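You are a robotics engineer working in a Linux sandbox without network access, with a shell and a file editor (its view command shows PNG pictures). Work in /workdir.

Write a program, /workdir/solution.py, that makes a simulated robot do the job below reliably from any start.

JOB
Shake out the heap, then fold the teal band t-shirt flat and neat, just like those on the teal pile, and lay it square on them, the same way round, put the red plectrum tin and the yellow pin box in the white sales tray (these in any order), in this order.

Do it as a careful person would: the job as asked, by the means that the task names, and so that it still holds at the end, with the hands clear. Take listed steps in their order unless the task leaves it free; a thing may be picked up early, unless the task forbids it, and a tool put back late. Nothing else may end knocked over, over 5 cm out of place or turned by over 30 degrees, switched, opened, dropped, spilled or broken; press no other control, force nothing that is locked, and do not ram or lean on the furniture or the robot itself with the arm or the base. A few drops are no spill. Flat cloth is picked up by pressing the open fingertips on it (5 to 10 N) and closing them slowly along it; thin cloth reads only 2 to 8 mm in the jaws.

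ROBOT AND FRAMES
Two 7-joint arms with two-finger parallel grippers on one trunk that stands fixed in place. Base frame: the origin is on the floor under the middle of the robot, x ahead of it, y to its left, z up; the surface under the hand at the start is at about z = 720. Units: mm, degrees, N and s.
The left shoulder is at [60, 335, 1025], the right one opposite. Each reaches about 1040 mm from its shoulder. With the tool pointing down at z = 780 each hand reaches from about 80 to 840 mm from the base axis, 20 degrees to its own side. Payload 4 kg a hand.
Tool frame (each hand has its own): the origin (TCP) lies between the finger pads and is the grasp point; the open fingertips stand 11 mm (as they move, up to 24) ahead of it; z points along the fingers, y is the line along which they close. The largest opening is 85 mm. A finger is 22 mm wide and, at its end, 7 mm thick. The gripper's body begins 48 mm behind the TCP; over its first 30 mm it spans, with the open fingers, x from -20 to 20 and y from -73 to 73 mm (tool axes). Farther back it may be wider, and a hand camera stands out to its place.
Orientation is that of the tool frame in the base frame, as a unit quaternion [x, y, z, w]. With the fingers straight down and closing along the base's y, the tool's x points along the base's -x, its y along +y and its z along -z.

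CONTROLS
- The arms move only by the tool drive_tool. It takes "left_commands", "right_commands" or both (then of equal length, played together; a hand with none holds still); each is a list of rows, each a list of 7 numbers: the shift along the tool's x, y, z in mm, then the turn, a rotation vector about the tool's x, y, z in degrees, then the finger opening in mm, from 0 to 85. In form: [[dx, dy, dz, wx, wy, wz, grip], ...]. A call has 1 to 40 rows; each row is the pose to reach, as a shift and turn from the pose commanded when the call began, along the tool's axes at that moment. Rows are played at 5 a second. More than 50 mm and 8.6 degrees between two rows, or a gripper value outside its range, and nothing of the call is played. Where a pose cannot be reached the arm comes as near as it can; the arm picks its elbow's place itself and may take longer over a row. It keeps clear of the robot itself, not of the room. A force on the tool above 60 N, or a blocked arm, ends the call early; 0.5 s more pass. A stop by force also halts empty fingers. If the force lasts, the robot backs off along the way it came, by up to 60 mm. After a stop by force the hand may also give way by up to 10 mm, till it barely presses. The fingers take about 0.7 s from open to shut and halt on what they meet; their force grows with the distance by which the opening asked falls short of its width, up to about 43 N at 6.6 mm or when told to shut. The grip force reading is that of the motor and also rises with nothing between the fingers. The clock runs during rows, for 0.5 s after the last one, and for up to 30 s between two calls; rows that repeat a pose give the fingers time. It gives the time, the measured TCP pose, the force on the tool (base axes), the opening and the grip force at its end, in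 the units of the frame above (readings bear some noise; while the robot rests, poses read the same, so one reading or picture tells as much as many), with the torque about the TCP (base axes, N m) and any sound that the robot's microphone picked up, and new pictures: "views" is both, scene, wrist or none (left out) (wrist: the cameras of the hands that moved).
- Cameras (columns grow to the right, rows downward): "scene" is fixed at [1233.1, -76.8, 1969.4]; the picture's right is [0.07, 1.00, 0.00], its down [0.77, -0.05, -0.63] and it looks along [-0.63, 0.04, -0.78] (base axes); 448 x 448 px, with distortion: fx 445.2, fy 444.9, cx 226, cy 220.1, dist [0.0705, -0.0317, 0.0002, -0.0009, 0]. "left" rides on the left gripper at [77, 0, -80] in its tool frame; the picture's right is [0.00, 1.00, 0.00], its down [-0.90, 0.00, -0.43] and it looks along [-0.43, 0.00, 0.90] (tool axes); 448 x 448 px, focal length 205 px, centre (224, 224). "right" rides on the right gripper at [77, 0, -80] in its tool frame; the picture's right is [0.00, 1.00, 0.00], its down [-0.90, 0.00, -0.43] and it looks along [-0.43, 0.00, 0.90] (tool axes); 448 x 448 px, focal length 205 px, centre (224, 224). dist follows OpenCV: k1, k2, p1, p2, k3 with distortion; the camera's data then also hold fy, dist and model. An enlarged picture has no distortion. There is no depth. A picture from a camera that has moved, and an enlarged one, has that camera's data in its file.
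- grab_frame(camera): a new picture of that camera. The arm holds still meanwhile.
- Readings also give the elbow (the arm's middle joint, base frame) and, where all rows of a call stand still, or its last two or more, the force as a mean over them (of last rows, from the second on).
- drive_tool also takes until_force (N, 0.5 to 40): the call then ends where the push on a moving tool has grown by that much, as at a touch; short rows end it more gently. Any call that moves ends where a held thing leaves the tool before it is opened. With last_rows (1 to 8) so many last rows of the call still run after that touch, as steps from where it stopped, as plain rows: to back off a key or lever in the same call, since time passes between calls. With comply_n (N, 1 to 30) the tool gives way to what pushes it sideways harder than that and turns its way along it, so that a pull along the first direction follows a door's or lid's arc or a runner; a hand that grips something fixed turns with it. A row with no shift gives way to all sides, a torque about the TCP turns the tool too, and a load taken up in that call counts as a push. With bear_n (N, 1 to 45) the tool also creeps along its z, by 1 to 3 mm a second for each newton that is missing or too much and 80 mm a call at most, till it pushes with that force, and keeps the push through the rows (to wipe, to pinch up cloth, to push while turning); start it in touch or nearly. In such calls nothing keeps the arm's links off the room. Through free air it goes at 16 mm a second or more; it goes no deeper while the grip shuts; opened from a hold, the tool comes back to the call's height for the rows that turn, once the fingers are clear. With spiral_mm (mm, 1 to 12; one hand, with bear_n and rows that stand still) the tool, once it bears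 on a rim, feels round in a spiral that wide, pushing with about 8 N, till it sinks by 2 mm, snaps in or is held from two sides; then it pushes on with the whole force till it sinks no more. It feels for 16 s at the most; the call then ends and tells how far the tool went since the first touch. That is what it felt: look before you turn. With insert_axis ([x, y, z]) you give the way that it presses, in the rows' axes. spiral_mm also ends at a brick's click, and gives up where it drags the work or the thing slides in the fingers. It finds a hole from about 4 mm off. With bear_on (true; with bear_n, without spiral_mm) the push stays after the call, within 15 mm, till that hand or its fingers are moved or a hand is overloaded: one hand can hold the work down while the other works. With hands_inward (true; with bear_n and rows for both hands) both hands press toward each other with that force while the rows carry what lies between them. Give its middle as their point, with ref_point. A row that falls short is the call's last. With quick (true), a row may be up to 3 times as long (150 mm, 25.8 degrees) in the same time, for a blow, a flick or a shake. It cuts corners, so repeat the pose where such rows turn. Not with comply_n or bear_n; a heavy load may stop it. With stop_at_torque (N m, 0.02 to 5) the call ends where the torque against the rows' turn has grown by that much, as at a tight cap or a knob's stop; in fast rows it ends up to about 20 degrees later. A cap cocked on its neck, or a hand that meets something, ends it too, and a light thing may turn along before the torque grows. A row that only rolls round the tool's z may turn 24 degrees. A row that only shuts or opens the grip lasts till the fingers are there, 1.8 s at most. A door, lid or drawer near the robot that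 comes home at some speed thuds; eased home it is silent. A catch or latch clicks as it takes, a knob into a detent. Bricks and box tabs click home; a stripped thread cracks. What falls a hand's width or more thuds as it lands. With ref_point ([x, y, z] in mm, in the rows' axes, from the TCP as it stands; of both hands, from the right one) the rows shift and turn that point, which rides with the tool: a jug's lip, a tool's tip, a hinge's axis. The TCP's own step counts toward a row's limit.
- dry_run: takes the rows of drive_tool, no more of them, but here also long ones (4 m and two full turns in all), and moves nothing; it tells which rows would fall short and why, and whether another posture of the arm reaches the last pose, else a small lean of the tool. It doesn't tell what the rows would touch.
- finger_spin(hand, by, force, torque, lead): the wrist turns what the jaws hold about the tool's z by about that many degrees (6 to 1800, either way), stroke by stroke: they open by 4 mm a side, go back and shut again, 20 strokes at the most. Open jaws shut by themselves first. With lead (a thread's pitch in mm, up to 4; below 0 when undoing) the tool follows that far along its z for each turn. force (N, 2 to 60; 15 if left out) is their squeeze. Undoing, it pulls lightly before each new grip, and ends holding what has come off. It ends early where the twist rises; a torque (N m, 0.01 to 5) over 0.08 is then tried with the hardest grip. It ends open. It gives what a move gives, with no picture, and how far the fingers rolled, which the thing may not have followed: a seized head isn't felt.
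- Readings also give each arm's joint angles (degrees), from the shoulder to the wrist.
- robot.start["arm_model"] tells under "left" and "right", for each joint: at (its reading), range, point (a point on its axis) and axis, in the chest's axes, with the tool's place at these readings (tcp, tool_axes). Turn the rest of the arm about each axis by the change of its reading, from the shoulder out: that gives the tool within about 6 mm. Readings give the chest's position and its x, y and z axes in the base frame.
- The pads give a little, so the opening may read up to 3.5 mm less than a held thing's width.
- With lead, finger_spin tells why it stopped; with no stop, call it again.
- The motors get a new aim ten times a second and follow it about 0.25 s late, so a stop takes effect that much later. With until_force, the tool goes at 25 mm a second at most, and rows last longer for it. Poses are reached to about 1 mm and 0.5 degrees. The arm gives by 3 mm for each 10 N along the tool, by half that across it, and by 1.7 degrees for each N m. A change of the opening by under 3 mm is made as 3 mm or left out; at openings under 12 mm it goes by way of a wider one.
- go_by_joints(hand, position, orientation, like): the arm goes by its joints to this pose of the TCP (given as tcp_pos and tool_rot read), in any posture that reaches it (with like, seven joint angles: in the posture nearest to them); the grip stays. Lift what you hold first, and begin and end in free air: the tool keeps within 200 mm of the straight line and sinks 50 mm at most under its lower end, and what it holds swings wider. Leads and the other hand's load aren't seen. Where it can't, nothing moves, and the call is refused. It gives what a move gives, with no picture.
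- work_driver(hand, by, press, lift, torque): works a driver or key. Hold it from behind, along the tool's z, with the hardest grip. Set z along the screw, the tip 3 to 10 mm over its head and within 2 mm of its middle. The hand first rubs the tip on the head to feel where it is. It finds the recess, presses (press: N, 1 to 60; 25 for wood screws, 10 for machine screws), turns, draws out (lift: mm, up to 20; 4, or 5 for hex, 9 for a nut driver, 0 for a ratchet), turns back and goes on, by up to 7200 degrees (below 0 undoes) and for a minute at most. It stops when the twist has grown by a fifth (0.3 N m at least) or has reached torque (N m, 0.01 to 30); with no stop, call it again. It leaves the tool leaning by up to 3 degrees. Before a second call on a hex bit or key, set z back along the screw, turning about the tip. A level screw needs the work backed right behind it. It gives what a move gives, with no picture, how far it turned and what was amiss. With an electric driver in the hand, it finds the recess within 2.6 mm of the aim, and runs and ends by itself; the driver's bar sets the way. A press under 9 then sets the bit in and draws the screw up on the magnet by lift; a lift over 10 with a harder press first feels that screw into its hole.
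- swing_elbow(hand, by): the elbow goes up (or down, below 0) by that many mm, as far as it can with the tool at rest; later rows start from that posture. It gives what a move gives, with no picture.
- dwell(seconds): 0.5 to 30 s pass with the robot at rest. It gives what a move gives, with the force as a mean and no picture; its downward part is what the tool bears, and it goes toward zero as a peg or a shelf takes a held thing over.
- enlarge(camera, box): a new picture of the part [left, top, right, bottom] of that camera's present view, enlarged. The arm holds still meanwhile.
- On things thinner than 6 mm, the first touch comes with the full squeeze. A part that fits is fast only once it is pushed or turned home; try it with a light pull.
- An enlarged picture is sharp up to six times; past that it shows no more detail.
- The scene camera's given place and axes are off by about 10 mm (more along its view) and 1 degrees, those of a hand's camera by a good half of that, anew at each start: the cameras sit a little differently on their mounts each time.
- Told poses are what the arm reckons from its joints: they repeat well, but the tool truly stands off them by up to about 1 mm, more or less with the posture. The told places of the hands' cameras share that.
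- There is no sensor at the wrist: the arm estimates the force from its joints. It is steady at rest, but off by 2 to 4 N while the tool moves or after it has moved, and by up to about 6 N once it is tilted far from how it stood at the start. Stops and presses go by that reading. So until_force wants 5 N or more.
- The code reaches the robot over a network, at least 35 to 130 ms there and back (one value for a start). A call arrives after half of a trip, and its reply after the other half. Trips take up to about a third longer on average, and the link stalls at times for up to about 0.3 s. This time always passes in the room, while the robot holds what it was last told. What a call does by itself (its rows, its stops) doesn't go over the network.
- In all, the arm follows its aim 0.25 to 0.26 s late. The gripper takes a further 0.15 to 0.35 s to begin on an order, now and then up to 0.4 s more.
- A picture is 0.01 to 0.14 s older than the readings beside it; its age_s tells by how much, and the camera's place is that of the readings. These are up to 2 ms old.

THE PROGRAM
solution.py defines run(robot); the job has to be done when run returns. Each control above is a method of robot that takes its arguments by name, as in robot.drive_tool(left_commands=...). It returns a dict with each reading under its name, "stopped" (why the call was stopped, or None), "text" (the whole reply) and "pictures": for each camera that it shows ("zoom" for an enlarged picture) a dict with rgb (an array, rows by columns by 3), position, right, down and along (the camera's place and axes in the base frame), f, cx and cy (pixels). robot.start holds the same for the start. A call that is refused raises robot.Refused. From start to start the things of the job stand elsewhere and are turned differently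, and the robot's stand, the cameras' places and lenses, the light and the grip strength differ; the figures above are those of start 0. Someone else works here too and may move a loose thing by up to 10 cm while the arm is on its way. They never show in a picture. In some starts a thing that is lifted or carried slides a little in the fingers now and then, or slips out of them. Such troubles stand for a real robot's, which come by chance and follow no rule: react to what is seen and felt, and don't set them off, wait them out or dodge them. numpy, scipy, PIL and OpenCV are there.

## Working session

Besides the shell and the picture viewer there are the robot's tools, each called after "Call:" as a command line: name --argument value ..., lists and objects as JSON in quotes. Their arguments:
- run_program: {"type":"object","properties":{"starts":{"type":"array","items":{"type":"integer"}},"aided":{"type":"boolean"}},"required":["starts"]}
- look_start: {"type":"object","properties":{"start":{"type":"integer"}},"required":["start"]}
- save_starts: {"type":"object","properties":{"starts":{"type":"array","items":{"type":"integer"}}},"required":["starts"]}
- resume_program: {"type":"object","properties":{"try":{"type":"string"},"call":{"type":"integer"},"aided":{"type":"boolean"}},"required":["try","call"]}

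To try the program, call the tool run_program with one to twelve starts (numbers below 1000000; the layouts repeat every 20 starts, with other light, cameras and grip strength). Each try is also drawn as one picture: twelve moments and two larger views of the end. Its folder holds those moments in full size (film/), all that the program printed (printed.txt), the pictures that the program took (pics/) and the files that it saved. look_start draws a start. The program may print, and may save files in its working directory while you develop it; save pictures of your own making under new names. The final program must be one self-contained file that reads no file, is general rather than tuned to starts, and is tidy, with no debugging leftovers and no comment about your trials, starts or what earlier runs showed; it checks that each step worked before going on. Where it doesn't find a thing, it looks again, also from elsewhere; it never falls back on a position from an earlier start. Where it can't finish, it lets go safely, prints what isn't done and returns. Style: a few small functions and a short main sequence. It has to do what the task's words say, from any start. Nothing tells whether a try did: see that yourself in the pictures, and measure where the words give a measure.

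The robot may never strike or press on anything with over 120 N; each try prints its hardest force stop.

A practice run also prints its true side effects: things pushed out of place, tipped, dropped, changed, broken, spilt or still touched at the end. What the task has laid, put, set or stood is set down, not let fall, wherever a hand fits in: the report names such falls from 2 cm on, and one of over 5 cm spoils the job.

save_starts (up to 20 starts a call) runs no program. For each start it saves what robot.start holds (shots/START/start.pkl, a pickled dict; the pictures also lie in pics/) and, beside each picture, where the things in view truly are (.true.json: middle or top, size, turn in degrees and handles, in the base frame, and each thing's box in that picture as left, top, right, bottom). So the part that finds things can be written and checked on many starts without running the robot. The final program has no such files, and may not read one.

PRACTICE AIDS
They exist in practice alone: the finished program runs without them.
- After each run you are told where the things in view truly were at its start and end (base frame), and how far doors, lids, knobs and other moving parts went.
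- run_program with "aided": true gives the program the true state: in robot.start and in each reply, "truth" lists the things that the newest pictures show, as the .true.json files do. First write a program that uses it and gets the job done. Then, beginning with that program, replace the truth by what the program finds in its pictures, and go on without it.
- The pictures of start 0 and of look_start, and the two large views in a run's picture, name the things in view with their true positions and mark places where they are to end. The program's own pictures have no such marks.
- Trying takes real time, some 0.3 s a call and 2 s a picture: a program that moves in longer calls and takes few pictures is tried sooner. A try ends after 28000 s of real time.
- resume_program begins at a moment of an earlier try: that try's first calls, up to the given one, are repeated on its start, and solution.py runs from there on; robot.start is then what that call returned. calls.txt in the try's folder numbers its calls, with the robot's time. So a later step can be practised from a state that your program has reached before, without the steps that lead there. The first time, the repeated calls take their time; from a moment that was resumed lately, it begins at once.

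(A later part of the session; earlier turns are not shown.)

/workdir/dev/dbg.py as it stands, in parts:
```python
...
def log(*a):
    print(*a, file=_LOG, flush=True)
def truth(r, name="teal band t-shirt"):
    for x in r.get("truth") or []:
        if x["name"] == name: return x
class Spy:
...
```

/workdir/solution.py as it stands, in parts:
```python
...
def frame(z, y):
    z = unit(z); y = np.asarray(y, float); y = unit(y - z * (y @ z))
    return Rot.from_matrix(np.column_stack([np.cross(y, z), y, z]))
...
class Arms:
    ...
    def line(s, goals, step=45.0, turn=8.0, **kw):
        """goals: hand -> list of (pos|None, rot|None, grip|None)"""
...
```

Call:
run_program --starts '[0,6,8,10,11,12,20,26]' --aided true

```text
start 0: the program ran to its end; ended at 62 s after 30 calls; force stops 0; side effects: none; picture: runs/004_start0/film.png
truly, at the start (base frame, mm): teal band t-shirt middle [496.0, 383.0, 751.0], its own corners (two of the hem, then the upper outer ends) [[521.0, 320.0, 722.0], [497.0, 374.0, 721.0], [577.0, 446.0, 721.0], [444.0, 307.0, 721.0]], the middle of its top edge [472.0, 482.0, 722.0], 20% lying open; red plectrum tin middle [440.0, -403.0, 758.0], turned -90.0 degrees; tray top [446.0, -507.0, 752.0], turned -90.0 degrees; yellow pin box middle [443.0, -335.0, 759.0], turned -90.0 degrees; folded teal t-shirt middle [610.0, -447.0, 800.0], turned -90.0 degrees; folded teal t-shirt middle [617.0, -441.0, 779.0], turned -89.0 degrees; folded teal t-shirt middle [610.0, -450.0, 758.0], turned -92.0 degrees; black merch board middle [564.0, -446.0, 734.0], turned -90.0 degrees; white sales tray middle [446.0, -507.0, 756.0], turned -90.0 degrees; blue lead plug middle [670.0, 247.0, 727.0], turned -178.0 degrees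; blue lead plug middle [740.0, 247.0, 727.0], turned -1.0 degrees; blue jack lead middle [706.0, 400.0, 724.0]; red lead plug middle [820.0, 247.0, 727.0], turned -1.0 degrees
truly, at the end (base frame, mm): teal band t-shirt middle [559.0, -119.0, 755.0], its own corners (two of the hem, then the upper outer ends) [[568.0, -134.0, 722.0], [592.0, -104.0, 722.0], [506.0, -65.0, 721.0], [578.0, -176.0, 721.0]], the middle of its top edge [500.0, -125.0, 722.0], 18% lying open; red plectrum tin middle [440.0, -403.0, 758.0], turned -90.0 degrees; tray top [446.0, -507.0, 752.0], turned -90.0 degrees; yellow pin box middle [443.0, -335.0, 759.0], turned -90.0 degrees; blue lead plug middle [670.0, 247.0, 727.0], turned -178.0 degrees
stopped: stopped in row 3 (left hand): the arm was blocked (hand on the other arm); the commanded pose is now the measured one

start 6: the program ran to its end; ended at 56 s after 30 calls; force stops 0; side effects: none; picture: runs/004_start6/film.png
truly, at the start (base frame, mm): teal band t-shirt middle [494.0, 366.0, 751.0], its own corners (two of the hem, then the upper outer ends) [[502.0, 298.0, 722.0], [493.0, 356.0, 721.0], [588.0, 408.0, 721.0], [425.0, 305.0, 721.0]], the middle of its top edge [494.0, 467.0, 722.0], 20% lying open; red plectrum tin middle [445.0, -422.0, 758.0], turned -86.0 degrees; tray top [459.0, -525.0, 752.0], turned -86.0 degrees; yellow pin box middle [444.0, -354.0, 759.0], turned -86.0 degrees; folded teal t-shirt middle [618.0, -454.0, 800.0], turned -86.0 degrees; folded teal t-shirt middle [625.0, -445.0, 779.0], turned -85.0 degrees; blue lead plug middle [670.0, 247.0, 727.0], turned -178.0 degrees; folded teal t-shirt middle [620.0, -454.0, 758.0], turned -88.0 degrees; black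 merch board middle [573.0, -456.0, 734.0], turned -86.0 degrees; white sales tray middle [459.0, -525.0, 756.0], turned -86.0 degrees; blue lead plug middle [740.0, 247.0, 727.0], turned -1.0 degrees; blue jack lead middle [706.0, 400.0, 724.0]; red lead plug middle [820.0, 247.0, 727.0], turned -1.0 degrees
truly, at the end (base frame, mm): teal band t-shirt middle [569.0, -125.0, 748.0], its own corners (two of the hem, then the upper outer ends) [[574.0, -131.0, 723.0], [569.0, -152.0, 749.0], [558.0, -29.0, 721.0], [556.0, -200.0, 721.0]], the middle of its top edge [496.0, -75.0, 725.0], 21% lying open; red plectrum tin middle [445.0, -422.0, 758.0], turned -86.0 degrees; tray top [459.0, -525.0, 752.0], turned -86.0 degrees; yellow pin box middle [444.0, -354.0, 759.0], turned -86.0 degrees; folded teal t-shirt middle [618.0, -454.0, 800.0], turned -86.0 degrees; folded teal t-shirt middle [625.0, -445.0, 779.0], turned -85.0 degrees; folded teal t-shirt middle [620.0, -454.0, 758.0], turned -88.0 degrees; black merch board middle [573.0, -456.0, 734.0], turned -86.0 degrees
stopped: stopped in row 3 (left hand): the arm was blocked (hand on the other arm); the commanded pose is now the measured one

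start 8: the program ran to its end; ended at 38 s after 30 calls; force stops 0; side effects: none; picture: runs/004_start8/film.png
truly, at the start (base frame, mm): teal band t-shirt middle [501.0, 359.0, 751.0], its own corners (two of the hem, then the upper outer ends) [[516.0, 293.0, 722.0], [501.0, 349.0, 722.0], [591.0, 411.0, 721.0], [438.0, 291.0, 721.0]], the middle of its top edge [490.0, 459.0, 722.0], 20% lying open; red plectrum tin middle [466.0, -421.0, 758.0], turned -84.0 degrees; tray top [483.0, -524.0, 752.0], turned -84.0 degrees; yellow pin box middle [461.0, -353.0, 759.0], turned -84.0 degrees; folded teal t-shirt middle [639.0, -446.0, 800.0], turned -84.0 degrees; folded teal t-shirt middle [646.0, -435.0, 779.0], turned -83.0 degrees; folded teal t-shirt middle [642.0, -444.0, 758.0], turned -85.0 degrees; black merch board middle [594.0, -450.0, 734.0], turned -84.0 degrees; white sales tray middle [483.0, -524.0, 756.0], turned -84.0 degrees; blue lead plug middle [670.0, 247.0, 727.0], turned -178.0 degrees; blue lead plug middle [740.0, 247.0, 727.0], turned -1.0 degrees; red lead plug middle [820.0, 247.0, 727.0], turned -1.0 degrees
truly, at the end (base frame, mm): teal band t-shirt middle [525.0, 338.0, 742.0], its own corners (two of the hem, then the upper outer ends) [[577.0, 274.0, 722.0], [567.0, 311.0, 722.0], [633.0, 390.0, 736.0], [435.0, 290.0, 721.0]], the middle of its top edge [522.0, 450.0, 730.0], 24% lying open; red plectrum tin middle [466.0, -421.0, 758.0], turned -84.0 degrees; tray top [483.0, -524.0, 752.0], turned -84.0 degrees; yellow pin box middle [461.0, -353.0, 759.0], turned -84.0 degrees; white sales tray middle [483.0, -524.0, 756.0], turned -84.0 degrees; folded teal t-shirt middle [639.0, -446.0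, 800.0], turned -84.0 degrees; folded teal t-shirt middle [646.0, -435.0, 779.0], turned -83.0 degrees; black merch board middle [594.0, -450.0, 734.0], turned -84.0 degrees; folded teal t-shirt middle [642.0, -444.0, 758.0], turned -85.0 degrees; blue lead plug middle [670.0, 247.0, 727.0], turned -178.0 degrees
truly, parts that move: tester test button slides from 0 (shut) to 3 (open) mm: -0 at the start, -0 to -0 on the way, -0 at the end

start 10: the program ran to its end; ended at 56 s after 30 calls; force stops 0; side effects: none; picture: runs/004_start10/film.png
truly, at the start (base frame, mm): teal band t-shirt middle [514.0, 404.0, 751.0], its own corners (two of the hem, then the upper outer ends) [[522.0, 336.0, 722.0], [513.0, 395.0, 722.0], [609.0, 446.0, 721.0], [444.0, 343.0, 721.0]], the middle of its top edge [514.0, 505.0, 722.0], 21% lying open; red plectrum tin middle [448.0, -389.0, 758.0], turned -84.0 degrees; tray top [466.0, -491.0, 752.0], turned -84.0 degrees; yellow pin box middle [444.0, -321.0, 759.0], turned -84.0 degrees; folded teal t-shirt middle [622.0, -413.0, 800.0], turned -84.0 degrees; folded teal t-shirt middle [628.0, -402.0, 779.0], turned -83.0 degrees; folded teal t-shirt middle [624.0, -411.0, 758.0], turned -85.0 degrees; black merch board middle [577.0, -417.0, 734.0], turned -84.0 degrees; blue lead plug middle [670.0, 297.0, 727.0], turned -178.0 degrees; white sales tray middle [466.0, -491.0, 756.0], turned -84.0 degrees; blue lead plug middle [740.0, 297.0, 727.0], turned -1.0 degrees; blue jack lead middle [706.0, 450.0, 724.0]; red lead plug middle [820.0, 297.0, 727.0], turned -1.0 degrees
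truly, at the end (base frame, mm): teal band t-shirt middle [581.0, -91.0, 748.0], its own corners (two of the hem, then the upper outer ends) [[595.0, -109.0, 723.0], [588.0, -116.0, 755.0], [582.0, -10.0, 721.0], [592.0, -177.0, 721.0]], the middle of its top edge [510.0, -69.0, 722.0], 19% lying open; red plectrum tin middle [448.0, -389.0, 758.0], turned -84.0 degrees; tray top [466.0, -491.0, 752.0], turned -84.0 degrees; yellow pin box middle [444.0, -321.0, 759.0], turned -84.0 degrees; folded teal t-shirt middle [622.0, -413.0, 800.0], turned -84.0 degrees; folded teal t-shirt middle [628.0, -402.0, 779.0], turned -83.0 degrees; folded teal t-shirt middle [624.0, -411.0, 758.0], turned -85.0 degrees; black merch board middle [577.0, -417.0, 734.0], turned -84.0 degrees
stopped: stopped in row 3 (left hand): the arm was blocked (hand on the other arm); the commanded pose is now the measured one

start 11: the program ran to its end; ended at 63 s after 30 calls; force stops 0; side effects: none; picture: runs/004_start11/film.png
truly, at the start (base frame, mm): teal band t-shirt middle [443.0, 443.0, 751.0], its own corners (two of the hem, then the upper outer ends) [[432.0, 376.0, 722.0], [439.0, 434.0, 722.0], [545.0, 458.0, 721.0], [359.0, 403.0, 721.0]], the middle of its top edge [470.0, 540.0, 722.0], 21% lying open; red plectrum tin middle [398.0, -370.0, 758.0], turned -89.0 degrees; tray top [407.0, -474.0, 752.0], turned -89.0 degrees; yellow pin box middle [399.0, -302.0, 759.0], turned -89.0 degrees; folded teal t-shirt middle [569.0, -409.0, 800.0], turned -89.0 degrees; folded teal t-shirt middle [577.0, -402.0, 779.0], turned -88.0 degrees; folded teal t-shirt middle [570.0, -411.0, 758.0], turned -90.0 degrees; black merch board middle [524.0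, -409.0, 734.0], turned -89.0 degrees; blue lead plug middle [620.0, 297.0, 727.0], turned -178.0 degrees; white sales tray middle [407.0, -474.0, 756.0], turned -89.0 degrees; blue lead plug middle [690.0, 297.0, 727.0], turned -1.0 degrees; red lead plug middle [770.0, 297.0, 727.0], turned -1.0 degrees; blue jack lead middle [656.0, 450.0, 724.0]; red lead plug middle [830.0, 297.0, 727.0], turned -178.0 degrees
truly, at the end (base frame, mm): teal band t-shirt middle [487.0, 180.0, 747.0], its own corners (two of the hem, then the upper outer ends) [[428.0, 144.0, 722.0], [544.0, 193.0, 721.0], [497.0, 184.0, 721.0], [450.0, 43.0, 722.0]], the middle of its top edge [440.0, 173.0, 730.0], 22% lying open; red plectrum tin middle [398.0, -370.0, 758.0], turned -89.0 degrees; tray top [407.0, -474.0, 752.0], turned -89.0 degrees; yellow pin box middle [399.0, -302.0, 759.0], turned -89.0 degrees; folded teal t-shirt middle [569.0, -409.0, 800.0], turned -89.0 degrees; folded teal t-shirt middle [577.0, -402.0, 779.0], turned -88.0 degrees; folded teal t-shirt middle [570.0, -411.0, 758.0], turned -90.0 degrees; white sales tray middle [407.0, -474.0, 756.0], turned -89.0 degrees; black merch board middle [524.0, -409.0, 734.0], turned -89.0 degrees
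truly, parts that move: tester test button slides from 0 (shut) to 3 (open) mm: -0 at the start, -0 to -0 on the way, -0 at the end

start 12: the program ran to its end; ended at 59 s after 30 calls; force stops 0; side effects: none; picture: runs/004_start12/film.png
truly, at the start (base frame, mm): teal band t-shirt middle [460.0, 429.0, 751.0], its own corners (two of the hem, then the upper outer ends) [[468.0, 361.0, 722.0], [459.0, 419.0, 721.0], [554.0, 470.0, 721.0], [391.0, 368.0, 721.0]], the middle of its top edge [460.0, 530.0, 722.0], 21% lying open; red plectrum tin middle [430.0, -320.0, 758.0], turned -99.0 degrees; tray top [421.0, -424.0, 752.0], turned -99.0 degrees; yellow pin box middle [443.0, -254.0, 759.0], turned -99.0 degrees; folded teal t-shirt middle [591.0, -389.0, 800.0], turned -99.0 degrees; folded teal t-shirt middle [597.0, -391.0, 779.0], turned -98.0 degrees; folded teal t-shirt middle [590.0, -398.0, 758.0], turned -100.0 degrees; black merch board middle [547.0, -381.0, 734.0], turned -99.0 degrees; white sales tray middle [421.0, -424.0, 756.0], turned -99.0 degrees; blue lead plug middle [620.0, 297.0, 727.0], turned -178.0 degrees
truly, at the end (base frame, mm): teal band t-shirt middle [514.0, 191.0, 746.0], its own corners (two of the hem, then the upper outer ends) [[559.0, 163.0, 722.0], [568.0, 252.0, 722.0], [478.0, 186.0, 721.0], [607.0, 67.0, 726.0]], the middle of its top edge [578.0, 141.0, 732.0], 22% lying open; red plectrum tin middle [430.0, -320.0, 758.0], turned -99.0 degrees; tray top [421.0, -424.0, 752.0], turned -99.0 degrees; yellow pin box middle [443.0, -254.0, 759.0], turned -99.0 degrees; folded teal t-shirt middle [591.0, -389.0, 800.0], turned -99.0 degrees; folded teal t-shirt middle [597.0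, -391.0, 779.0], turned -98.0 degrees; white sales tray middle [421.0, -424.0, 756.0], turned -99.0 degrees; folded teal t-shirt middle [590.0, -398.0, 758.0], turned -100.0 degrees; black merch board middle [547.0, -381.0, 734.0], turned -99.0 degrees
truly, parts that move: tester test button slides from 0 (shut) to 3 (open) mm: -0 at the start, -0 to -0 on the way, -0 at the end

start 20: the program ran to its end; ended at 63 s after 30 calls; force stops 0; side effects: none; picture: runs/004_start20/film.png
truly, at the start (base frame, mm): teal band t-shirt middle [497.0, 383.0, 751.0], its own corners (two of the hem, then the upper outer ends) [[521.0, 320.0, 722.0], [498.0, 374.0, 721.0], [577.0, 446.0, 721.0], [444.0, 307.0, 721.0]], the middle of its top edge [472.0, 482.0, 722.0], 20% lying open; red plectrum tin middle [440.0, -403.0, 758.0], turned -90.0 degrees; tray top [446.0, -507.0, 752.0], turned -90.0 degrees; yellow pin box middle [443.0, -335.0, 759.0], turned -90.0 degrees; blue lead plug middle [670.0, 247.0, 727.0], turned -178.0 degrees; blue lead plug middle [740.0, 247.0, 727.0], turned -1.0 degrees; folded teal t-shirt middle [610.0, -447.0, 800.0], turned -90.0 degrees; folded teal t-shirt middle [617.0, -442.0, 779.0], turned -89.0 degrees; folded teal t-shirt middle [609.0, -450.0, 758.0], turned -92.0 degrees; black merch board middle [564.0, -446.0, 734.0], turned -90.0 degrees; white sales tray middle [446.0, -507.0, 756.0], turned -90.0 degrees; red lead plug middle [820.0, 247.0, 727.0], turned -1.0 degrees; blue jack lead middle [706.0, 400.0, 724.0]
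truly, at the end (base frame, mm): teal band t-shirt middle [555.0, -120.0, 752.0], its own corners (two of the hem, then the upper outer ends) [[573.0, -137.0, 727.0], [566.0, -129.0, 747.0], [553.0, -48.0, 721.0], [569.0, -189.0, 721.0]], the middle of its top edge [489.0, -83.0, 725.0], 17% lying open; red plectrum tin middle [440.0, -403.0, 758.0], turned -90.0 degrees; tray top [446.0, -507.0, 752.0], turned -90.0 degrees; yellow pin box middle [443.0, -335.0, 759.0], turned -90.0 degrees; blue lead plug middle [670.0, 247.0, 727.0], turned -178.0 degrees
stopped: stopped in row 3 (left hand): the arm was blocked; the commanded pose is now the measured one

start 26: the program ran to its end; ended at 57 s after 30 calls; force stops 1, the hardest at 60 N; side effects: none; picture: runs/004_start26/film.png
truly, at the start (base frame, mm): teal band t-shirt middle [494.0, 366.0, 751.0], its own corners (two of the hem, then the upper outer ends) [[502.0, 298.0, 722.0], [493.0, 356.0, 721.0], [588.0, 408.0, 721.0], [425.0, 305.0, 721.0]], the middle of its top edge [494.0, 467.0, 722.0], 20% lying open; red plectrum tin middle [445.0, -422.0, 758.0], turned -86.0 degrees; tray top [459.0, -525.0, 752.0], turned -86.0 degrees; yellow pin box middle [444.0, -354.0, 759.0], turned -86.0 degrees; folded teal t-shirt middle [618.0, -454.0, 800.0], turned -86.0 degrees; folded teal t-shirt middle [625.0, -445.0, 779.0], turned -85.0 degrees; white sales tray middle [459.0, -525.0, 756.0], turned -86.0 degrees; black merch board middle [573.0, -456.0, 734.0], turned -86.0 degrees; folded teal t-shirt middle [620.0, -454.0, 758.0], turned -88.0 degrees; blue lead plug middle [670.0, 247.0, 727.0], turned -178.0 degrees
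truly, at the end (base frame, mm): teal band t-shirt middle [567.0, -127.0, 747.0], its own corners (two of the hem, then the upper outer ends) [[588.0, -146.0, 722.0], [590.0, -144.0, 748.0], [565.0, -48.0, 721.0], [549.0, -205.0, 721.0]], the middle of its top edge [516.0, -102.0, 722.0], 20% lying open; red plectrum tin middle [445.0, -422.0, 758.0], turned -86.0 degrees; tray top [459.0, -525.0, 752.0], turned -86.0 degrees; yellow pin box middle [444.0, -354.0, 759.0], turned -86.0 degrees; folded teal t-shirt middle [618.0, -454.0, 800.0], turned -86.0 degrees; folded teal t-shirt middle [625.0, -445.0, 779.0], turned -85.0 degrees; folded teal t-shirt middle [620.0, -454.0, 758.0], turned -88.0 degrees; white sales tray middle [459.0, -525.0, 756.0], turned -86.0 degrees; black merch board middle [573.0, -456.0, 734.0], turned -86.0 degrees
stopped: stopped in row 3 (left hand): the arm was blocked (hand on the other arm); the commanded pose is now the measured one
stopped: stopped in row 2 (left hand): the force on the tool passed its limit at 60 N (the readings are from after the stop) (hand on the other arm); the commanded pose is now the measured one
```

```bash
cd /workdir; ls runs/004_start0; cut -c1-250 runs/004_start0/log.txt
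```

```text
calls.txt
film
film.png
log.txt
pic005.pkl
pic006.pkl
pic012.pkl
pic013.pkl
pic019.pkl
pic020.pkl
pic026.pkl
pic027.pkl
pics
printed.txt
solution.py
variant 0 [546.  -21.5]
#1 t=2.2 real=10 n=6 l [495.6, 403.6, 804.7] F[-0.4, 0.6, -1.1] o=50.4 q=[-21, 38, -16, 106, 16, 39, 85] r [496.5, -351.8, 1050.2] F[-0.3, -1.2, -0.9] o=85.2 q=[-8, 18, -8, 84, 2, 78, 91] left joints allow a turn about the tool's z of: [130.0, -330.0
#2 t=4.6 real=43 n=1 l [495.7, 402.9, 805.0] F[-0.2, 0.2, -1.2] o=3.6 q=[-20, 38, -16, 106, 16, 39, 85] left joints allow a turn about the tool's z of: [130.0, -330.0]
#3 t=8.3 real=85 n=17 l [542.6, -111.4, 1051.7] F[-1.4, -0.4, -2.4] o=3.6 q=[42, 62, -17, 2, 17, 116, 47] r [445.6, -501.7, 1050.3] F[-0.8, -1.4, -1.3] o=85.2 q=[-26, 16, -3, 87, 1, 77, 114] left hand out of reach, approached as far as the arm can: r
#4 t=10.0 real=99 n=5 r [523.6, -231.2, 1131.3] F[-0.4, -6.0, 1.0] o=85.2 q=[4, 23, -12, 63, 4, 94, 75] right hand out of reach, approached as far as the arm can: row 5 (row 5: the arm would meet the other arm; short by 83.0 mm and 0.0 degrees) right
#5 grab_frame right [[575.0, -140.0, 842.0], [579.0, -116.0, 869.0], [510.0, -79.0, 768.0], [579.0, -180.0, 777.0]] [504.0, -131.0, 803.0] 0.13 1053.0
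#6 enlarge right [[574.0, -138.0, 842.0], [578.0, -116.0, 869.0], [509.0, -77.0, 769.0], [581.0, -182.0, 779.0]] [503.0, -132.0, 803.0] 0.13 1053.0
corner 3 [ 572.99010513 -169.31766645]
#7 t=14.1 real=143 n=4 r [542.8, -219.2, 1024.6] F[0.6, -2.3, 0.6] o=45.2 q=[-27, 52, -87, 75, 48, 93, 38] right hand out of reach, approached as far as the arm can: row 2 (row 2: the arm would meet the other arm; short by 101.0 mm and 0.0 degrees) r
#8 t=16.4 real=165 n=5 r [541.9, -219.4, 1017.8] F[-1.0, -1.9, 0.9] o=0.0 q=[-27, 52, -87, 76, 49, 93, 38] right joints allow a turn about the tool's z of: [250.0, -150.0] stops so far: 1
D 108.76640106209273
#9 t=19.1 real=187 n=4 l [557.5, -110.5, 951.8] F[0.7, 0.3, -2.9] o=85.2 q=[39, 71, -19, 2, 13, 113, 48] left hand out of reach, approached as far as the arm can: row 4 (row 4: joint 4 at its end (1 is at the shoulder); short by 110.0 mm and 0.0 degr
#10 t=25.0 real=197 n=27 l [446.7, 457.3, 1051.1] F[-1.7, 0.3, -1.6] o=85.2 q=[-27, 14, -11, 90, 2, 76, 106] r [549.8, 134.3, 1245.8] F[0.8, -1.1, -0.3] o=0.0 q=[40, 48, -70, 2, 61, 105, 40] right hand out of reach, approached as far as the arm can: 
#11 t=26.7 real=200 n=5 l [513.7, 226.6, 1129.3] F[-1.1, -0.1, 1.0] o=85.2 q=[2, 22, -19, 64, 7, 95, 71] left hand out of reach, approached as far as the arm can: row 4 (row 4: the arm would meet the other arm; short by 33.0 mm and 0.0 degrees) left 
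#12 grab_frame left [[568.0, -134.0, 722.0], [592.0, -104.0, 722.0], [506.0, -65.0, 721.0], [578.0, -176.0, 721.0]] [500.0, -125.0, 722.0] 0.18 818.0
#13 enlarge left [[568.0, -134.0, 722.0], [592.0, -104.0, 722.0], [506.0, -65.0, 721.0], [578.0, -176.0, 721.0]] [500.0, -125.0, 722.0] 0.18 818.0
corner 3 [ 573.25658351 -161.76975053]
#14 t=28.1 real=203 n=6 l [513.8, 226.9, 1129.5] F[-1.1, -0.8, 0.6] o=45.2 q=[2, 22, -19, 64, 7, 94, 71] left hand out of reach, approached as far as the arm can: row 1 (row 1: the arm would meet the other arm; short by 99.0 mm and 0.0 degrees) left 
#15 t=31.4 real=208 n=5 l [513.4, 227.1, 1119.1] F[-1.5, 0.4, -0.9] o=0.0 q=[14, 21, 1, 67, 0, 92, 78] left joints allow a turn about the tool's z of: [20.0, -280.0] stops so far: 1
D 100.31510354876778
#16 t=33.4 real=211 n=4 r [550.5, 132.8, 1249.6] F[1.7, 0.5, 0.7] o=60.0 q=[40, 48, -69, 1, 62, 105, 41] right hand out of reach, approached as far as the arm can: row 3 (row 3: joint 4 at its end (1 is at the shoulder); short by 6.0 mm and 0.0 degre
#17 t=39.8 real=220 n=28 l [541.5, -147.0, 1232.5] F[0.6, -0.4, -0.4] o=0.0 q=[42, 47, -2, 2, -4, 106, 41] r [445.1, -500.8, 1049.3] F[-0.8, 0.0, -0.7] o=84.8 q=[-68, 52, -102, 85, 52, 102, 64] left hand out of reach, approached as far as the arm can
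#18 t=41.6 real=223 n=5 r [520.6, -243.9, 1129.3] F[-1.1, -8.4, -1.0] o=84.8 q=[-25, 42, -85, 63, 43, 107, 47] right hand out of reach, approached as far as the arm can: row 5 (row 5: the arm would meet the other arm; short by 94.0 mm and 0.0 degrees
#19 grab_frame right [[568.0, -134.0, 722.0], [592.0, -104.0, 722.0], [506.0, -65.0, 721.0], [578.0, -176.0, 721.0]] [500.0, -125.0, 722.0] 0.18 818.0
#20 enlarge right [[568.0, -134.0, 722.0], [592.0, -104.0, 722.0], [506.0, -65.0, 721.0], [578.0, -176.0, 721.0]] [500.0, -125.0, 722.0] 0.18 818.0
corner 2 [516.50701575 -75.70526133]
#21 t=43.0 real=226 n=5 r [520.4, -242.5, 1128.2] F[-1.5, -8.6, -1.1] o=44.8 q=[-25, 42, -86, 63, 43, 106, 46] right hand out of reach, approached as far as the arm can: row 1 (row 1: the arm would meet the other arm; short by 84.0 mm and 0.0 degrees
#22 t=45.4 real=230 n=5 r [521.2, -242.1, 1122.8] F[-0.7, -8.3, 4.4] o=0.0 q=[-26, 42, -86, 64, 43, 105, 46] right joints allow a turn about the tool's z of: [250.0, -40.0] stops so far: 1
D 101.43594037618026
#23 t=47.6 real=233 n=4 l [553.3, -137.5, 1230.0] F[13.9, 8.7, -5.6] o=58.4 q=[41, 48, -2, 2, -4, 106, 42] left hand out of reach, approached as far as the arm can: row 2 (row 2: the arm would meet the other arm; short by 3.0 mm and 0.0 degrees) left
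#24 t=54.0 real=241 n=27 l [441.1, 450.0, 1049.7] F[-1.0, 0.9, 0.4] o=85.2 q=[-12, 13, 8, 91, -2, 77, 111] r [563.0, 116.5, 1223.1] F[0.0, -2.3, 0.5] o=0.0 q=[37, 49, -67, 5, 58, 106, 40] right hand out of reach, approached as far as the arm can: row
#25 t=55.8 real=245 n=5 l [514.0, 209.5, 1129.8] F[-0.2, -0.7, -0.4] o=85.2 q=[14, 22, -1, 64, 0, 95, 75] left hand out of reach, approached as far as the arm can: row 4 (row 4: the arm would meet the other arm; short by 17.0 mm and 0.0 degrees) left
#26 grab_frame left [[568.0, -134.0, 722.0], [592.0, -104.0, 722.0], [506.0, -65.0, 721.0], [578.0, -176.0, 721.0]] [500.0, -125.0, 722.0] 0.18 818.0
#27 enlarge left [[568.0, -134.0, 722.0], [592.0, -104.0, 722.0], [506.0, -65.0, 721.0], [578.0, -176.0, 721.0]] [500.0, -125.0, 722.0] 0.18 818.0
corner 3 [ 573.25658351 -161.76975053]
#28 t=57.2 real=249 n=6 l [514.1, 209.7, 1130.0] F[-0.3, -0.5, -0.5] o=45.2 q=[14, 22, -1, 64, 0, 95, 75] left hand out of reach, approached as far as the arm can: row 1 (row 1: the arm would meet the other arm; short by 96.0 mm and 0.0 degrees) left
#29 t=59.6 real=251 n=5 l [514.0, 209.3, 1115.5] F[-1.2, -0.2, -1.4] o=0.0 q=[14, 22, -2, 66, 0, 92, 75] left joints allow a turn about the tool's z of: [10.0, -290.0] stops so far: 1
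D 104.96570868621806
#30 t=61.5 real=255 n=4 r [564.6, 114.9, 1226.2] F[4.7, -0.3, -0.6] o=59.2 q=[38, 49, -66, 1, 59, 107, 41] right hand out of reach, approached as far as the arm can: row 3 (row 3: joint 4 at its end (1 is at the shoulder); short by 6.0 mm and 0.0 deg
```

```bash
cd /workdir; grep -h "out of reach" runs/004_start0/log.txt | head -1 | cut -c200-700; cat > dev/motion.py <<'EOF'
import numpy as np
import cv2
from scipy import ndimage, optimize
from scipy.spatial.transform import Rotation

HANDS = ("left", "right")
SIDE = {"left": 1, "right": -1}
OTHER = {"left": "right", "right": "left"}
UPPER_ARM, FOREARM, HAND_LENGTH = 421.0, 314.0, 310.0
LONGEST_REACH = 712.0


class Trouble(Exception):
    """A step did not work."""


def unit(v):
    v = np.asarray(v, float)
    return v / max(np.linalg.norm(v), 1e-9)


def heading(degrees):
    return np.array([np.cos(np.radians(degrees)), np.sin(np.radians(degrees))])


def bearing(v):
    return float(np.degrees(np.arctan2(v[1], v[0])))


def wrap(degrees):
    return (degrees + 180.0) % 360.0 - 180.0


def leftward(v):
    return np.array([-v[1], v[0]])


def at(xy, z):
    return np.array([xy[0], xy[1], z], float)


def tool_rotation(yaw, lean):
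    """Fingers down, turned by yaw, then leaning so that they point toward lean (degrees, as a level vector)."""
    return (Rotation.from_rotvec([lean[1], -lean[0], 0], degrees=True)
            * Rotation.from_euler("yz", [180, yaw], degrees=True))


def finger_axis(lean):
    angle = np.radians(np.hypot(*lean))
    return at(unit(lean) * np.sin(angle), -np.cos(angle))


class Pose:
    """A hand's place, yaw, lean and opening. What is None is kept, but for the lean: that is chosen by reach."""

    def __init__(self, place=None, yaw=None, lean=None, grip=None, step=110.0):
        self.place, self.yaw, self.lean, self.grip, self.step = place, yaw, lean, grip, step


class Arms:
    """Moves both hands through poses given in the base frame."""

    def __init__(self, robot):
        self.robot, self.reading = robot, dict(robot.start)
        model = ARM_MODEL(robot)
        chest, axes = np.array(self.reading["chest position"]), np.array(self.reading["chest axes"])
        self.shoulder = {h: chest + np.array(model[h]["point"][1]) @ axes for h in HANDS}
        self.grip = {h: 85.0 if self.opening(h) > 15 else 0.0 for h in HANDS}

    def opening(self, hand):
        return self.reading[hand + "_opening"]

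    def place(self, hand):
        return np.array(self.reading[hand + "_tcp_pos"], float)

    def outward(self, hand, place):
        return unit(np.asarray(place)[:2] - self.shoulder[hand][:2])

    def pose(self, hand):
        rotation = Rotation.from_quat(self.reading[hand + "_tool_rot"])
        z = rotation.apply([0, 0, 1])
        lean = unit(z[:2]) * np.degrees(np.arccos(np.clip(-z[2], -1, 1)))
        yaw = bearing((rotation.inv() * tool_rotation(0, lean)).apply([1, 0, 0]))
        middle = bearing(self.outward(hand, self.place(hand))) + SIDE[hand] * (180 - self.reading[hand + "_joint angles"][6])
        return Pose(self.place(hand), middle + wrap(yaw - middle), lean, self.grip[hand])

    def easy_yaw(self, hand, place, closing=None):
        """The yaw that has the camera on the far side and, if given, the fingers closing along that level line."""
        middle = bearing(self.outward(hand, place)) + SIDE[hand] * 180
        return middle if closing is None else middle + (bearing(closing) - 90 - middle + 90) % 180 - 90

    def reaches(self, hand, place, lean):
        axis = finger_axis(lean)
        arm = place - HAND_LENGTH * axis - self.shoulder[hand]
        span = np.linalg.norm(arm)
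        if not 280 < span < LONGEST_REACH:
            return False
        elbow_gain = np.arccos((span ** 2 + FOREARM ** 2 - UPPER_ARM ** 2) / (2 * span * FOREARM))
        return np.degrees(np.arccos(arm @ axis / span) - 0.5 * elbow_gain) < 106

    def least_lean(self, hand, place, way=None, lean=(0, 0), most=100):
        """The lean, with as little added along way as brings place into reach; None if none does."""
        way = self.outward(hand, place) if way is None else way
        for extra in np.arange(0, most + 1, 1.0):
            if self.reaches(hand, place, lean + extra * way):
                return lean + extra * way
        return None

    def complete(self, hand, goal, before):
        place = before.place if goal.place is None else np.asarray(goal.place, float)
        lean = goal.lean if goal.lean is not None else before.lean if goal.place is None else np.zeros(2)
        lean = self.least_lean(hand, place, lean=np.asarray(lean, float))
        if lean is None:
            raise Trouble(f"the {hand} hand does not reach {place.round()}")
        return Pose(place, before.yaw if goal.yaw is None else goal.yaw, lean,
                    before.grip if goal.grip is None else goal.grip, goal.step)

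    def between(self, hand, a, b, share):
        place, lean = a.place + share * (b.place - a.place), a.lean + share * (b.lean - a.lean)
        eased = self.least_lean(hand, place, lean=lean)
        return Pose(place, a.yaw + share * (b.yaw - a.yaw), lean if eased is None else eased, b.grip)

    def move(self, goals, turn=20.0, **options):
        """Takes each hand through its list of poses, both in step."""
        now = {h: self.pose(h) for h in goals}
        paths = {h: [] for h in goals}
        for k in range(max(map(len, goals.values()))):
            aim = {h: self.complete(h, g[k] if k < len(g) else Pose(), now[h]) for h, g in goals.items()}
            count = int(np.ceil(max(max(np.linalg.norm(aim[h].place - now[h].place) / aim[h].step, 1,
                                        np.hypot(aim[h].yaw - now[h].yaw, np.linalg.norm(aim[h].lean - now[h].lean)) / turn)
                                    for h in goals)))
            for h in goals:
                paths[h] += [self.between(h, now[h], aim[h], (i + 1) / count) for i in range(count)]
            now = aim
        return self.play(paths, **options)

    def play(self, paths, **options):
        if not any(k in options for k in ("bear_n", "until_force")):
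            options["quick"] = True
        for first in range(0, max(map(len, paths.values())), 40):
            rows = {}
            for hand, path in paths.items():
                back, origin = Rotation.from_quat(self.reading[hand + "_tool_rot"]).inv(), self.place(hand)
                part = path[first:first + 40]
                rows[hand + "_commands"] = [[*back.apply(p.place - origin).tolist(),
                                             *(back * tool_rotation(p.yaw, p.lean)).as_rotvec(degrees=True).tolist(),
                                             float(p.grip)] for p in part]
                self.grip[hand] = part[-1].grip
            reply = self.robot.drive_tool(views="none", **rows, **options)
            self.reading.update(reply)
            if reply["stopped"] and "until_force" not in options:
                raise Trouble(reply["stopped"])
        if options.get("quick"):
            for hand, path in paths.items():
                if np.linalg.norm(self.place(hand) - path[-1].place) > 15:
                    raise Trouble(f"the {hand} hand fell short of {path[-1].place.round()}")
        return reply
EOF
cat >> dev/dbg.py <<'EOF'
def ARM_MODEL(robot):
    if "arm_model" in robot.start: return robot.start["arm_model"]
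    return {"left": {"point": [0, [60, 335, 0]]}, "right": {"point": [0, [60, -335, 0]]}}
EOF
sed -i 's/extra = \[l for l in r\["text"\].split("\\n") if not l.startswith(("left_", "right_", "chest", "time_s"))\]/extra = [l for l in r["text"].split("\\n") if not l.startswith(("left_", "right_", "chest", "time_s", "left joints", "right joints", "stops so far"))]/' dev/dbg.py
cat > dev/fake.py <<'EOF'
"""Kinematic stand-in for the robot: checks row limits only."""
import pickle, json, numpy as np
from scipy.spatial.transform import Rotation as R
class Fake:
    class Refused(Exception): pass
    def __init__(s, n):
        s.start = pickle.load(open(f'/workdir/shots/{n}/start.pkl', 'rb'))
        th = []
        for c in ['scene', 'left', 'right']: th += json.load(open(f'/workdir/shots/{n}/pics/000_{c}.true.json'))['things']
        s.start['truth'] = th; s.st = dict(s.start); s.st['text'] = ''; s.t = 0
    def drive_tool(s, views=None, quick=False, **kw):
        for h in ('left', 'right'):
            rows = kw.get(h + '_commands')
            if not rows: continue
            assert len(rows) <= 40
            p0 = np.array(s.st[h + '_tcp_pos']); r0 = R.from_quat(s.st[h + '_tool_rot']); pp, rp = np.zeros(3), R.identity(); q7 = s.st[h + '_joint angles'][6]
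            sh = np.array([60, 335 if h == 'left' else -335]); az = lambda p: np.degrees(np.arctan2(p[1] - sh[1], p[0] - sh[0]))
            for row in rows:
                p, r = np.array(row[:3]), R.from_rotvec(row[3:6], degrees=True)
                k = 3 if quick else 1
                assert np.linalg.norm(p - pp) <= 50 * k and np.degrees((rp.inv() * r).magnitude()) <= 8.6 * k, (h, np.linalg.norm(p - pp), np.degrees((rp.inv() * r).magnitude()))
                q7 += (1 if h == 'left' else -1) * ((rp.inv() * r).as_rotvec(degrees=True)[2] + az(p0 + r0.apply(p)) - az(p0 + r0.apply(pp)))
                pp, rp = p, r
            s.st[h + '_tcp_pos'] = (p0 + r0.apply(pp)).round(1).tolist(); s.st[h + '_tool_rot'] = (r0 * rp).as_quat().tolist(); s.st[h + '_opening'] = max(rows[-1][6], 3.0)
            s.st[h + '_joint angles'] = [0] * 6 + [q7]; n = len(rows)
        s.t += 0.2 * n + 0.6; s.st['time_s'] = round(s.t, 1)
        return dict(s.st, pictures={})
    def pic(s, h):
        r = R.from_quat(s.st[h + '_tool_rot']); p = dict(s.start['pictures'][h])
        if h != 'scene':
            p.update(position=np.array(s.st[h + '_tcp_pos']) + r.apply([77, 0, -80]), right=r.apply([0, 1, 0]), down=r.apply([-.9026, 0, -.4305]), along=r.apply([-.4305, 0, .9026]))
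        return p
    def grab_frame(s, camera): return dict(s.st, pictures={camera: s.pic(camera) if camera != 'scene' else s.start['pictures']['scene']})
    def enlarge(s, camera, box): return dict(s.st, pictures={'zoom': s.pic(camera) if camera != 'scene' else s.start['pictures']['scene']})
EOF
cat > dev/e4.py <<'EOF'
TABLE = 720.0; CELL = 2.0
def project(pic, pts):
    d = pts - pic["position"]; z = np.maximum(d @ pic["along"], 1e-3)
    return pic["cx"] + pic["f"] * (d @ pic["right"]) / z, pic["cy"] + pic["f"] * (d @ pic["down"]) / z
def ortho(pic, centre, half=400, z=TABLE + 4):
    g = np.arange(-half, half, CELL)
    X, Y = np.meshgrid(centre[0] + g, centre[1] + g, indexing="ij")
    u, v = project(pic, np.dstack([X, Y, np.full_like(X, z)]))
    return cv2.remap(pic["rgb"], (u - .5).astype("f4"), (v - .5).astype("f4"), cv2.INTER_LINEAR), X, Y
def teal(rgb):
    r, g, b = np.moveaxis(cv2.GaussianBlur(rgb, (3, 3), 0).astype(float), -1, 0)
    return (g > 1.25 * r + 6) & (g > 0.75 * b)
def look_pose(A, h, c):
    xy = c + [-10, SIDE[h] * 170]
    return Pose(at(xy, 1150), SIDE[h] * 180, np.array([5, -SIDE[h] * 14.0]), 85)
def look(A, c):
    goals = {}
    for h in HANDS:
        p = A.place(h); goals[h] = [look_pose(A, h, c)]
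        if A.grip[h] == 0:
            lean = A.pose(h).lean
            goals[h] = [Pose(p + [0, 0, 1 + 2 * i], None, lean, 45) for i in range(4)] + [Pose(p + [0, 0, 90], None, lean, 45)] + goals[h]
    n = max(map(len, goals.values()))
    A.move({h: [Pose()] * (n - len(g)) + g for h, g in goals.items()})
    masks = []
    for h in HANDS:
        r = A.robot.grab_frame(camera=h)
        rgb, X, Y = ortho(r["pictures"][h], c); masks.append(teal(rgb))
        A.robot.enlarge(camera=h, box=[94, 10, 354, 270])
    m = masks[0] | masks[1]
    return truth(r), np.column_stack([X[m], Y[m]])
def inward(t, pts, k):
    q = np.array(t["own_corners"][k][:2]); near = pts[np.linalg.norm(pts - q, axis=1) < 50]
    d = unit((near.mean(0) if len(near) else np.array(t["centre"][:2])) - q)
    return q + 18 * d, d
def park(A, h):
    xy = A.shoulder[h][:2] + [380, SIDE[h] * 120]
    return Pose(at(xy, 1100), SIDE[h] * 180, None, 85)
def pinch(A, spots, width=45, force=7):
    goals = {}
    for h, (q, d) in spots.items():
        yaw = A.easy_yaw(h, q, leftward(d)); way = -heading(yaw)
        lean = A.least_lean(h, at(q, 745), way, most=50)
        if lean is None:
            yaw = A.easy_yaw(h, q); lean = A.least_lean(h, at(q, 745), -heading(yaw), most=60)
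        goals[h] = [Pose(at(q, 830), yaw, lean, width), Pose(at(q, 748), yaw, lean, width)]
    A.move({h: goals.get(h, [park(A, h)]) for h in HANDS})
    P = {h: A.pose(h) for h in spots}
    A.play({h: [Pose(p.place, p.yaw, p.lean, g) for g in (width, width, width * .66, width * .33, 0)] for h, p in P.items()}, bear_n=force)
def drag_lay(A, h, a, b, L):
    p = A.place(h); yaw = SIDE[h] * 180; top = TABLE + L + 40; d = unit(b - a)
    mid = at(a + d * 60, top)
    A.move({h: [Pose(at(p, p[2] + 120), step=60), Pose(mid, yaw, step=80), Pose(), Pose()], OTHER[h]: [park(A, OTHER[h])]})
    A.robot.enlarge(camera="scene", box=[60, 100, 388, 428])
    A.move({h: [Pose(at(a + d * 60, TABLE + L * .85), step=60), Pose(at(b, 765), step=60)]})
def spread_lay(A, c, D, depth):
    P = lambda h, x, z, step=70: Pose(at(c + [x, SIDE[h] * D / 2], z), SIDE[h] * 180, np.array([0, -SIDE[h] * 15.]), step=step)
    A.move({h: [Pose(A.place(h) + [0, 0, 100], step=50), P(h, depth * .3, TABLE + depth + 50), Pose(), Pose()] for h in HANDS})
    A.robot.enlarge(camera="scene", box=[60, 100, 388, 428])
    A.move({h: [P(h, depth * .45, TABLE + depth + 10), P(h, depth * .3, TABLE + depth * .75, 60), P(h, -depth * .45, 760, 60)] for h in HANDS})
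def run(robot):
    robot = Spy(robot); A = Arms(robot)
    t = truth(robot.start); c = np.array(t["centre"][:2])
    b = np.array(truth(robot.start, "black merch board")["centre"])
    W = np.array([c[0] + 60, (c[1] + b[1]) / 2 + 10])
    variant = int(robot.start["pictures"]["scene"]["rgb"].sum()) % 2
    log("variant", variant, W)
    A.move({"left": [Pose(at(c + [0, 20], 900), 180, None, 50), Pose(at(c + [0, 20], 805))] + [Pose(at(c + [0, 20], 804 - i), grip=0) for i in range(5)], "right": [park(A, "right")]})
    drag_lay(A, "left", W + [0, -130], W + [0, 170], 290)
    t, pts = look(A, W); oc = np.array(t["own_corners"])
    k = int(np.argmin(oc[:, 1])); log("corner", k)
    pinch(A, {"right": inward(t, pts, k)})
    drag_lay(A, "right", W + [-40, 260], W + [-40, -230], 540)
    t, pts = look(A, W); oc = np.array(t["own_corners"])
    k2 = int(np.argmax(oc[:, 1])); log("corner", k2)
    s = {"right": inward(t, pts, k), "left": inward(t, pts, k2)}
    pinch(A, s); D = np.linalg.norm(s["left"][0] - s["right"][0]); log("D", D)
    spread_lay(A, W, D, 330)
    for it in range(2):
        t, pts = look(A, W + [30, 0]); oc = np.array(t["own_corners"])
        pair = sorted([(2, 3), (0, 1)][(variant + it) % 2], key=lambda k: -oc[k][1])
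        s = {h: inward(t, pts, k) for h, k in zip(HANDS, pair)}
        D = np.linalg.norm(s["left"][0] - s["right"][0]); log("pair", pair, "D", D)
        pinch(A, s)
        spread_lay(A, W + [90, 0], max(D, 255 if pair[0] < 2 else 420), 440)
    look(A, W + [90, 0])
EOF
cat dev/motion.py dev/dbg.py dev/e4.py > solution.py; mkdir -p tmp; cd tmp; python3 -c "
import sys; sys.path[:0]=['/workdir','/workdir/dev']
import solution, fake
solution.run(fake.Fake(0))
"; cut -c1-200 log.txt | grep -v 'grab_frame\|enlarge'
```

```text
d out of reach, approached as far as the arm can: row 10 (row 10: joint 4, 6 at its end (1 is at the shoulder); short by 31.0 mm and 0.0 degrees) left joints allow a turn about the tool's z of: [130.0, -220.0] right joints allow a turn about the tool's z of: [350.0, -70.0]
variant 0 [556.  -21.5]
#1 t=3.8 real=0 n=16 l [496.0, 403.0, 800.0] F[0.0, 0.0, 0.0] o=3.0 q=[0, 0, 0, 0, 0, 0, -7] r [436.5, -454.0, 1100.0] F[0.0, 0.0, 0.0] o=85.0 q=[0, 0, 0, 0, 0, 0, -19] 
#2 t=6.6 real=0 n=11 l [556.0, -91.5, 1050.0] F[0.0, 0.0, 0.0] o=3.0 q=[0, 0, 0, 0, 0, 0, -56] r [436.5, -454.0, 1100.0] F[0.0, 0.0, 0.0] o=85.0 q=[0, 0, 0, 0, 0, 0, -19] 
#4 t=8.8 real=0 n=8 l [556.0, 148.5, 765.0] F[0.0, 0.0, 0.0] o=3.0 q=[0, 0, 0, 0, 0, 0, -36] 
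#5 t=11.0 real=0 n=8 l [546.0, 148.5, 1150.0] F[0.0, 0.0, 0.0] o=85.0 q=[0, 0, 0, 0, 0, 0, -37] r [546.0, -191.5, 1150.0] F[0.0, 0.0, 0.0] o=85.0 q=[0, 0, 0, 0, 0, 0, -54] 
corner 3
#10 t=13.0 real=0 n=7 l [439.7, 455.4, 1100.0] F[0.0, 0.0, 0.0] o=85.0 q=[0, 0, 0, 0, 0, 0, 3] r [450.6, 323.7, 748.0] F[0.0, 0.0, 0.0] o=45.0 q=[0, 0, 0, 0, 0, 0, -28] 
#11 t=14.6 real=0 n=5 r [450.6, 323.7, 748.0] F[0.0, 0.0, 0.0] o=3.0 q=[0, 0, 0, 0, 0, 0, -28] 
#12 t=17.2 real=0 n=10 l [439.7, 455.4, 1100.0] F[0.0, 0.0, 0.0] o=85.0 q=[0, 0, 0, 0, 0, 0, 3] r [516.0, 178.5, 1300.0] F[0.0, 0.0, 0.0] o=3.0 q=[0, 0, 0, 0, 0, 0, -85] 
#14 t=20.4 real=0 n=13 r [516.0, -251.5, 765.0] F[0.0, 0.0, 0.0] o=3.0 q=[0, 0, 0, 0, 0, 0, -47] 
#15 t=22.6 real=0 n=8 l [546.0, 148.5, 1150.0] F[0.0, 0.0, 0.0] o=85.0 q=[0, 0, 0, 0, 0, 0, -37] r [546.0, -191.5, 1150.0] F[0.0, 0.0, 0.0] o=85.0 q=[0, 0, 0, 0, 0, 0, -53] 
corner 2
#20 t=24.6 real=0 n=7 l [562.8, 434.9, 748.0] F[0.0, 0.0, 0.0] o=45.0 q=[0, 0, 0, 0, 0, 0, -42] r [450.6, 323.7, 748.0] F[0.0, 0.0, 0.0] o=45.0 q=[0, 0, 0, 0, 0, 0, -27] 
#21 t=26.2 real=0 n=5 l [562.8, 434.9, 748.0] F[0.0, 0.0, 0.0] o=3.0 q=[0, 0, 0, 0, 0, 0, -42] r [450.6, 323.7, 748.0] F[0.0, 0.0, 0.0] o=3.0 q=[0, 0, 0, 0, 0, 0, -27] 
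D 157.96074927937136
#22 t=29.2 real=0 n=12 l [655.0, 57.5, 1100.0] F[0.0, 0.0, 0.0] o=3.0 q=[0, 0, 0, 0, 0, 0, -41] r [655.0, -100.5, 1100.0] F[0.0, 0.0, 0.0] o=3.0 q=[0, 0, 0, 0, 0, 0, -58] 
#24 t=31.6 real=0 n=9 l [407.5, 57.5, 760.0] F[0.0, 0.0, 0.0] o=3.0 q=[0, 0, 0, 0, 0, 0, -55] r [407.5, -100.5, 760.0] F[0.0, 0.0, 0.0] o=3.0 q=[0, 0, 0, 0, 0, 0, -71] 
#25 t=34.0 real=0 n=9 l [576.0, 148.5, 1150.0] F[0.0, 0.0, 0.0] o=85.0 q=[0, 0, 0, 0, 0, 0, -35] r [576.0, -191.5, 1150.0] F[0.0, 0.0, 0.0] o=85.0 q=[0, 0, 0, 0, 0, 0, -52] 
pair [2, 3] D 176.1261951282497
#30 t=36.0 real=0 n=7 l [562.8, 434.9, 748.0] F[0.0, 0.0, 0.0] o=45.0 q=[0, 0, 0, 0, 0, 0, -42] r [430.4, 318.8, 748.0] F[0.0, 0.0, 0.0] o=45.0 q=[0, 0, 0, 0, 0, 0, -37] 
#31 t=37.6 real=0 n=5 l [562.8, 434.9, 748.0] F[0.0, 0.0, 0.0] o=3.0 q=[0, 0, 0, 0, 0, 0, -42] r [430.4, 318.8, 748.0] F[0.0, 0.0, 0.0] o=3.0 q=[0, 0, 0, 0, 0, 0, -37] 
#32 t=41.2 real=0 n=15 l [778.0, 188.5, 1210.0] F[0.0, 0.0, 0.0] o=3.0 q=[0, 0, 0, 0, 0, 0, -27] r [778.0, -231.5, 1210.0] F[0.0, 0.0, 0.0] o=3.0 q=[0, 0, 0, 0, 0, 0, -43] 
#34 t=44.4 real=0 n=13 l [448.0, 188.5, 760.0] F[0.0, 0.0, 0.0] o=3.0 q=[0, 0, 0, 0, 0, 0, -40] r [448.0, -231.5, 760.0] F[0.0, 0.0, 0.0] o=3.0 q=[0, 0, 0, 0, 0, 0, -54] 
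#35 t=46.6 real=0 n=8 l [576.0, 148.5, 1150.0] F[0.0, 0.0, 0.0] o=85.0 q=[0, 0, 0, 0, 0, 0, -39] r [576.0, -191.5, 1150.0] F[0.0, 0.0, 0.0] o=85.0 q=[0, 0, 0, 0, 0, 0, -54] 
pair [1, 0] D 50.132076230041996
#40 t=48.6 real=0 n=7 l [490.2, 357.4, 748.0] F[0.0, 0.0, 0.0] o=45.0 q=[0, 0, 0, 0, 0, 0, -83] r [506.1, 309.8, 748.0] F[0.0, 0.0, 0.0] o=45.0 q=[0, 0, 0, 0, 0, 0, -58] 
#41 t=50.2 real=0 n=5 l [490.2, 357.4, 748.0] F[0.0, 0.0, 0.0] o=3.0 q=[0, 0, 0, 0, 0, 0, -83] r [506.1, 309.8, 748.0] F[0.0, 0.0, 0.0] o=3.0 q=[0, 0, 0, 0, 0, 0, -58] 
#42 t=53.6 real=0 n=14 l [778.0, 106.0, 1210.0] F[0.0, 0.0, 0.0] o=3.0 q=[0, 0, 0, 0, 0, 0, -36] r [778.0, -149.0, 1210.0] F[0.0, 0.0, 0.0] o=3.0 q=[0, 0, 0, 0, 0, 0, -50] 
#44 t=56.8 real=0 n=13 l [448.0, 106.0, 760.0] F[0.0, 0.0, 0.0] o=3.0 q=[0, 0, 0, 0, 0, 0, -53] r [448.0, -149.0, 760.0] F[0.0, 0.0, 0.0] o=3.0 q=[0, 0, 0, 0, 0, 0, -65] 
#45 t=59.2 real=0 n=9 l [636.0, 148.5, 1150.0] F[0.0, 0.0, 0.0] o=85.0 q=[0, 0, 0, 0, 0, 0, -40] r [636.0, -191.5, 1150.0] F[0.0, 0.0, 0.0] o=85.0 q=[0, 0, 0, 0, 0, 0, -53] 
```

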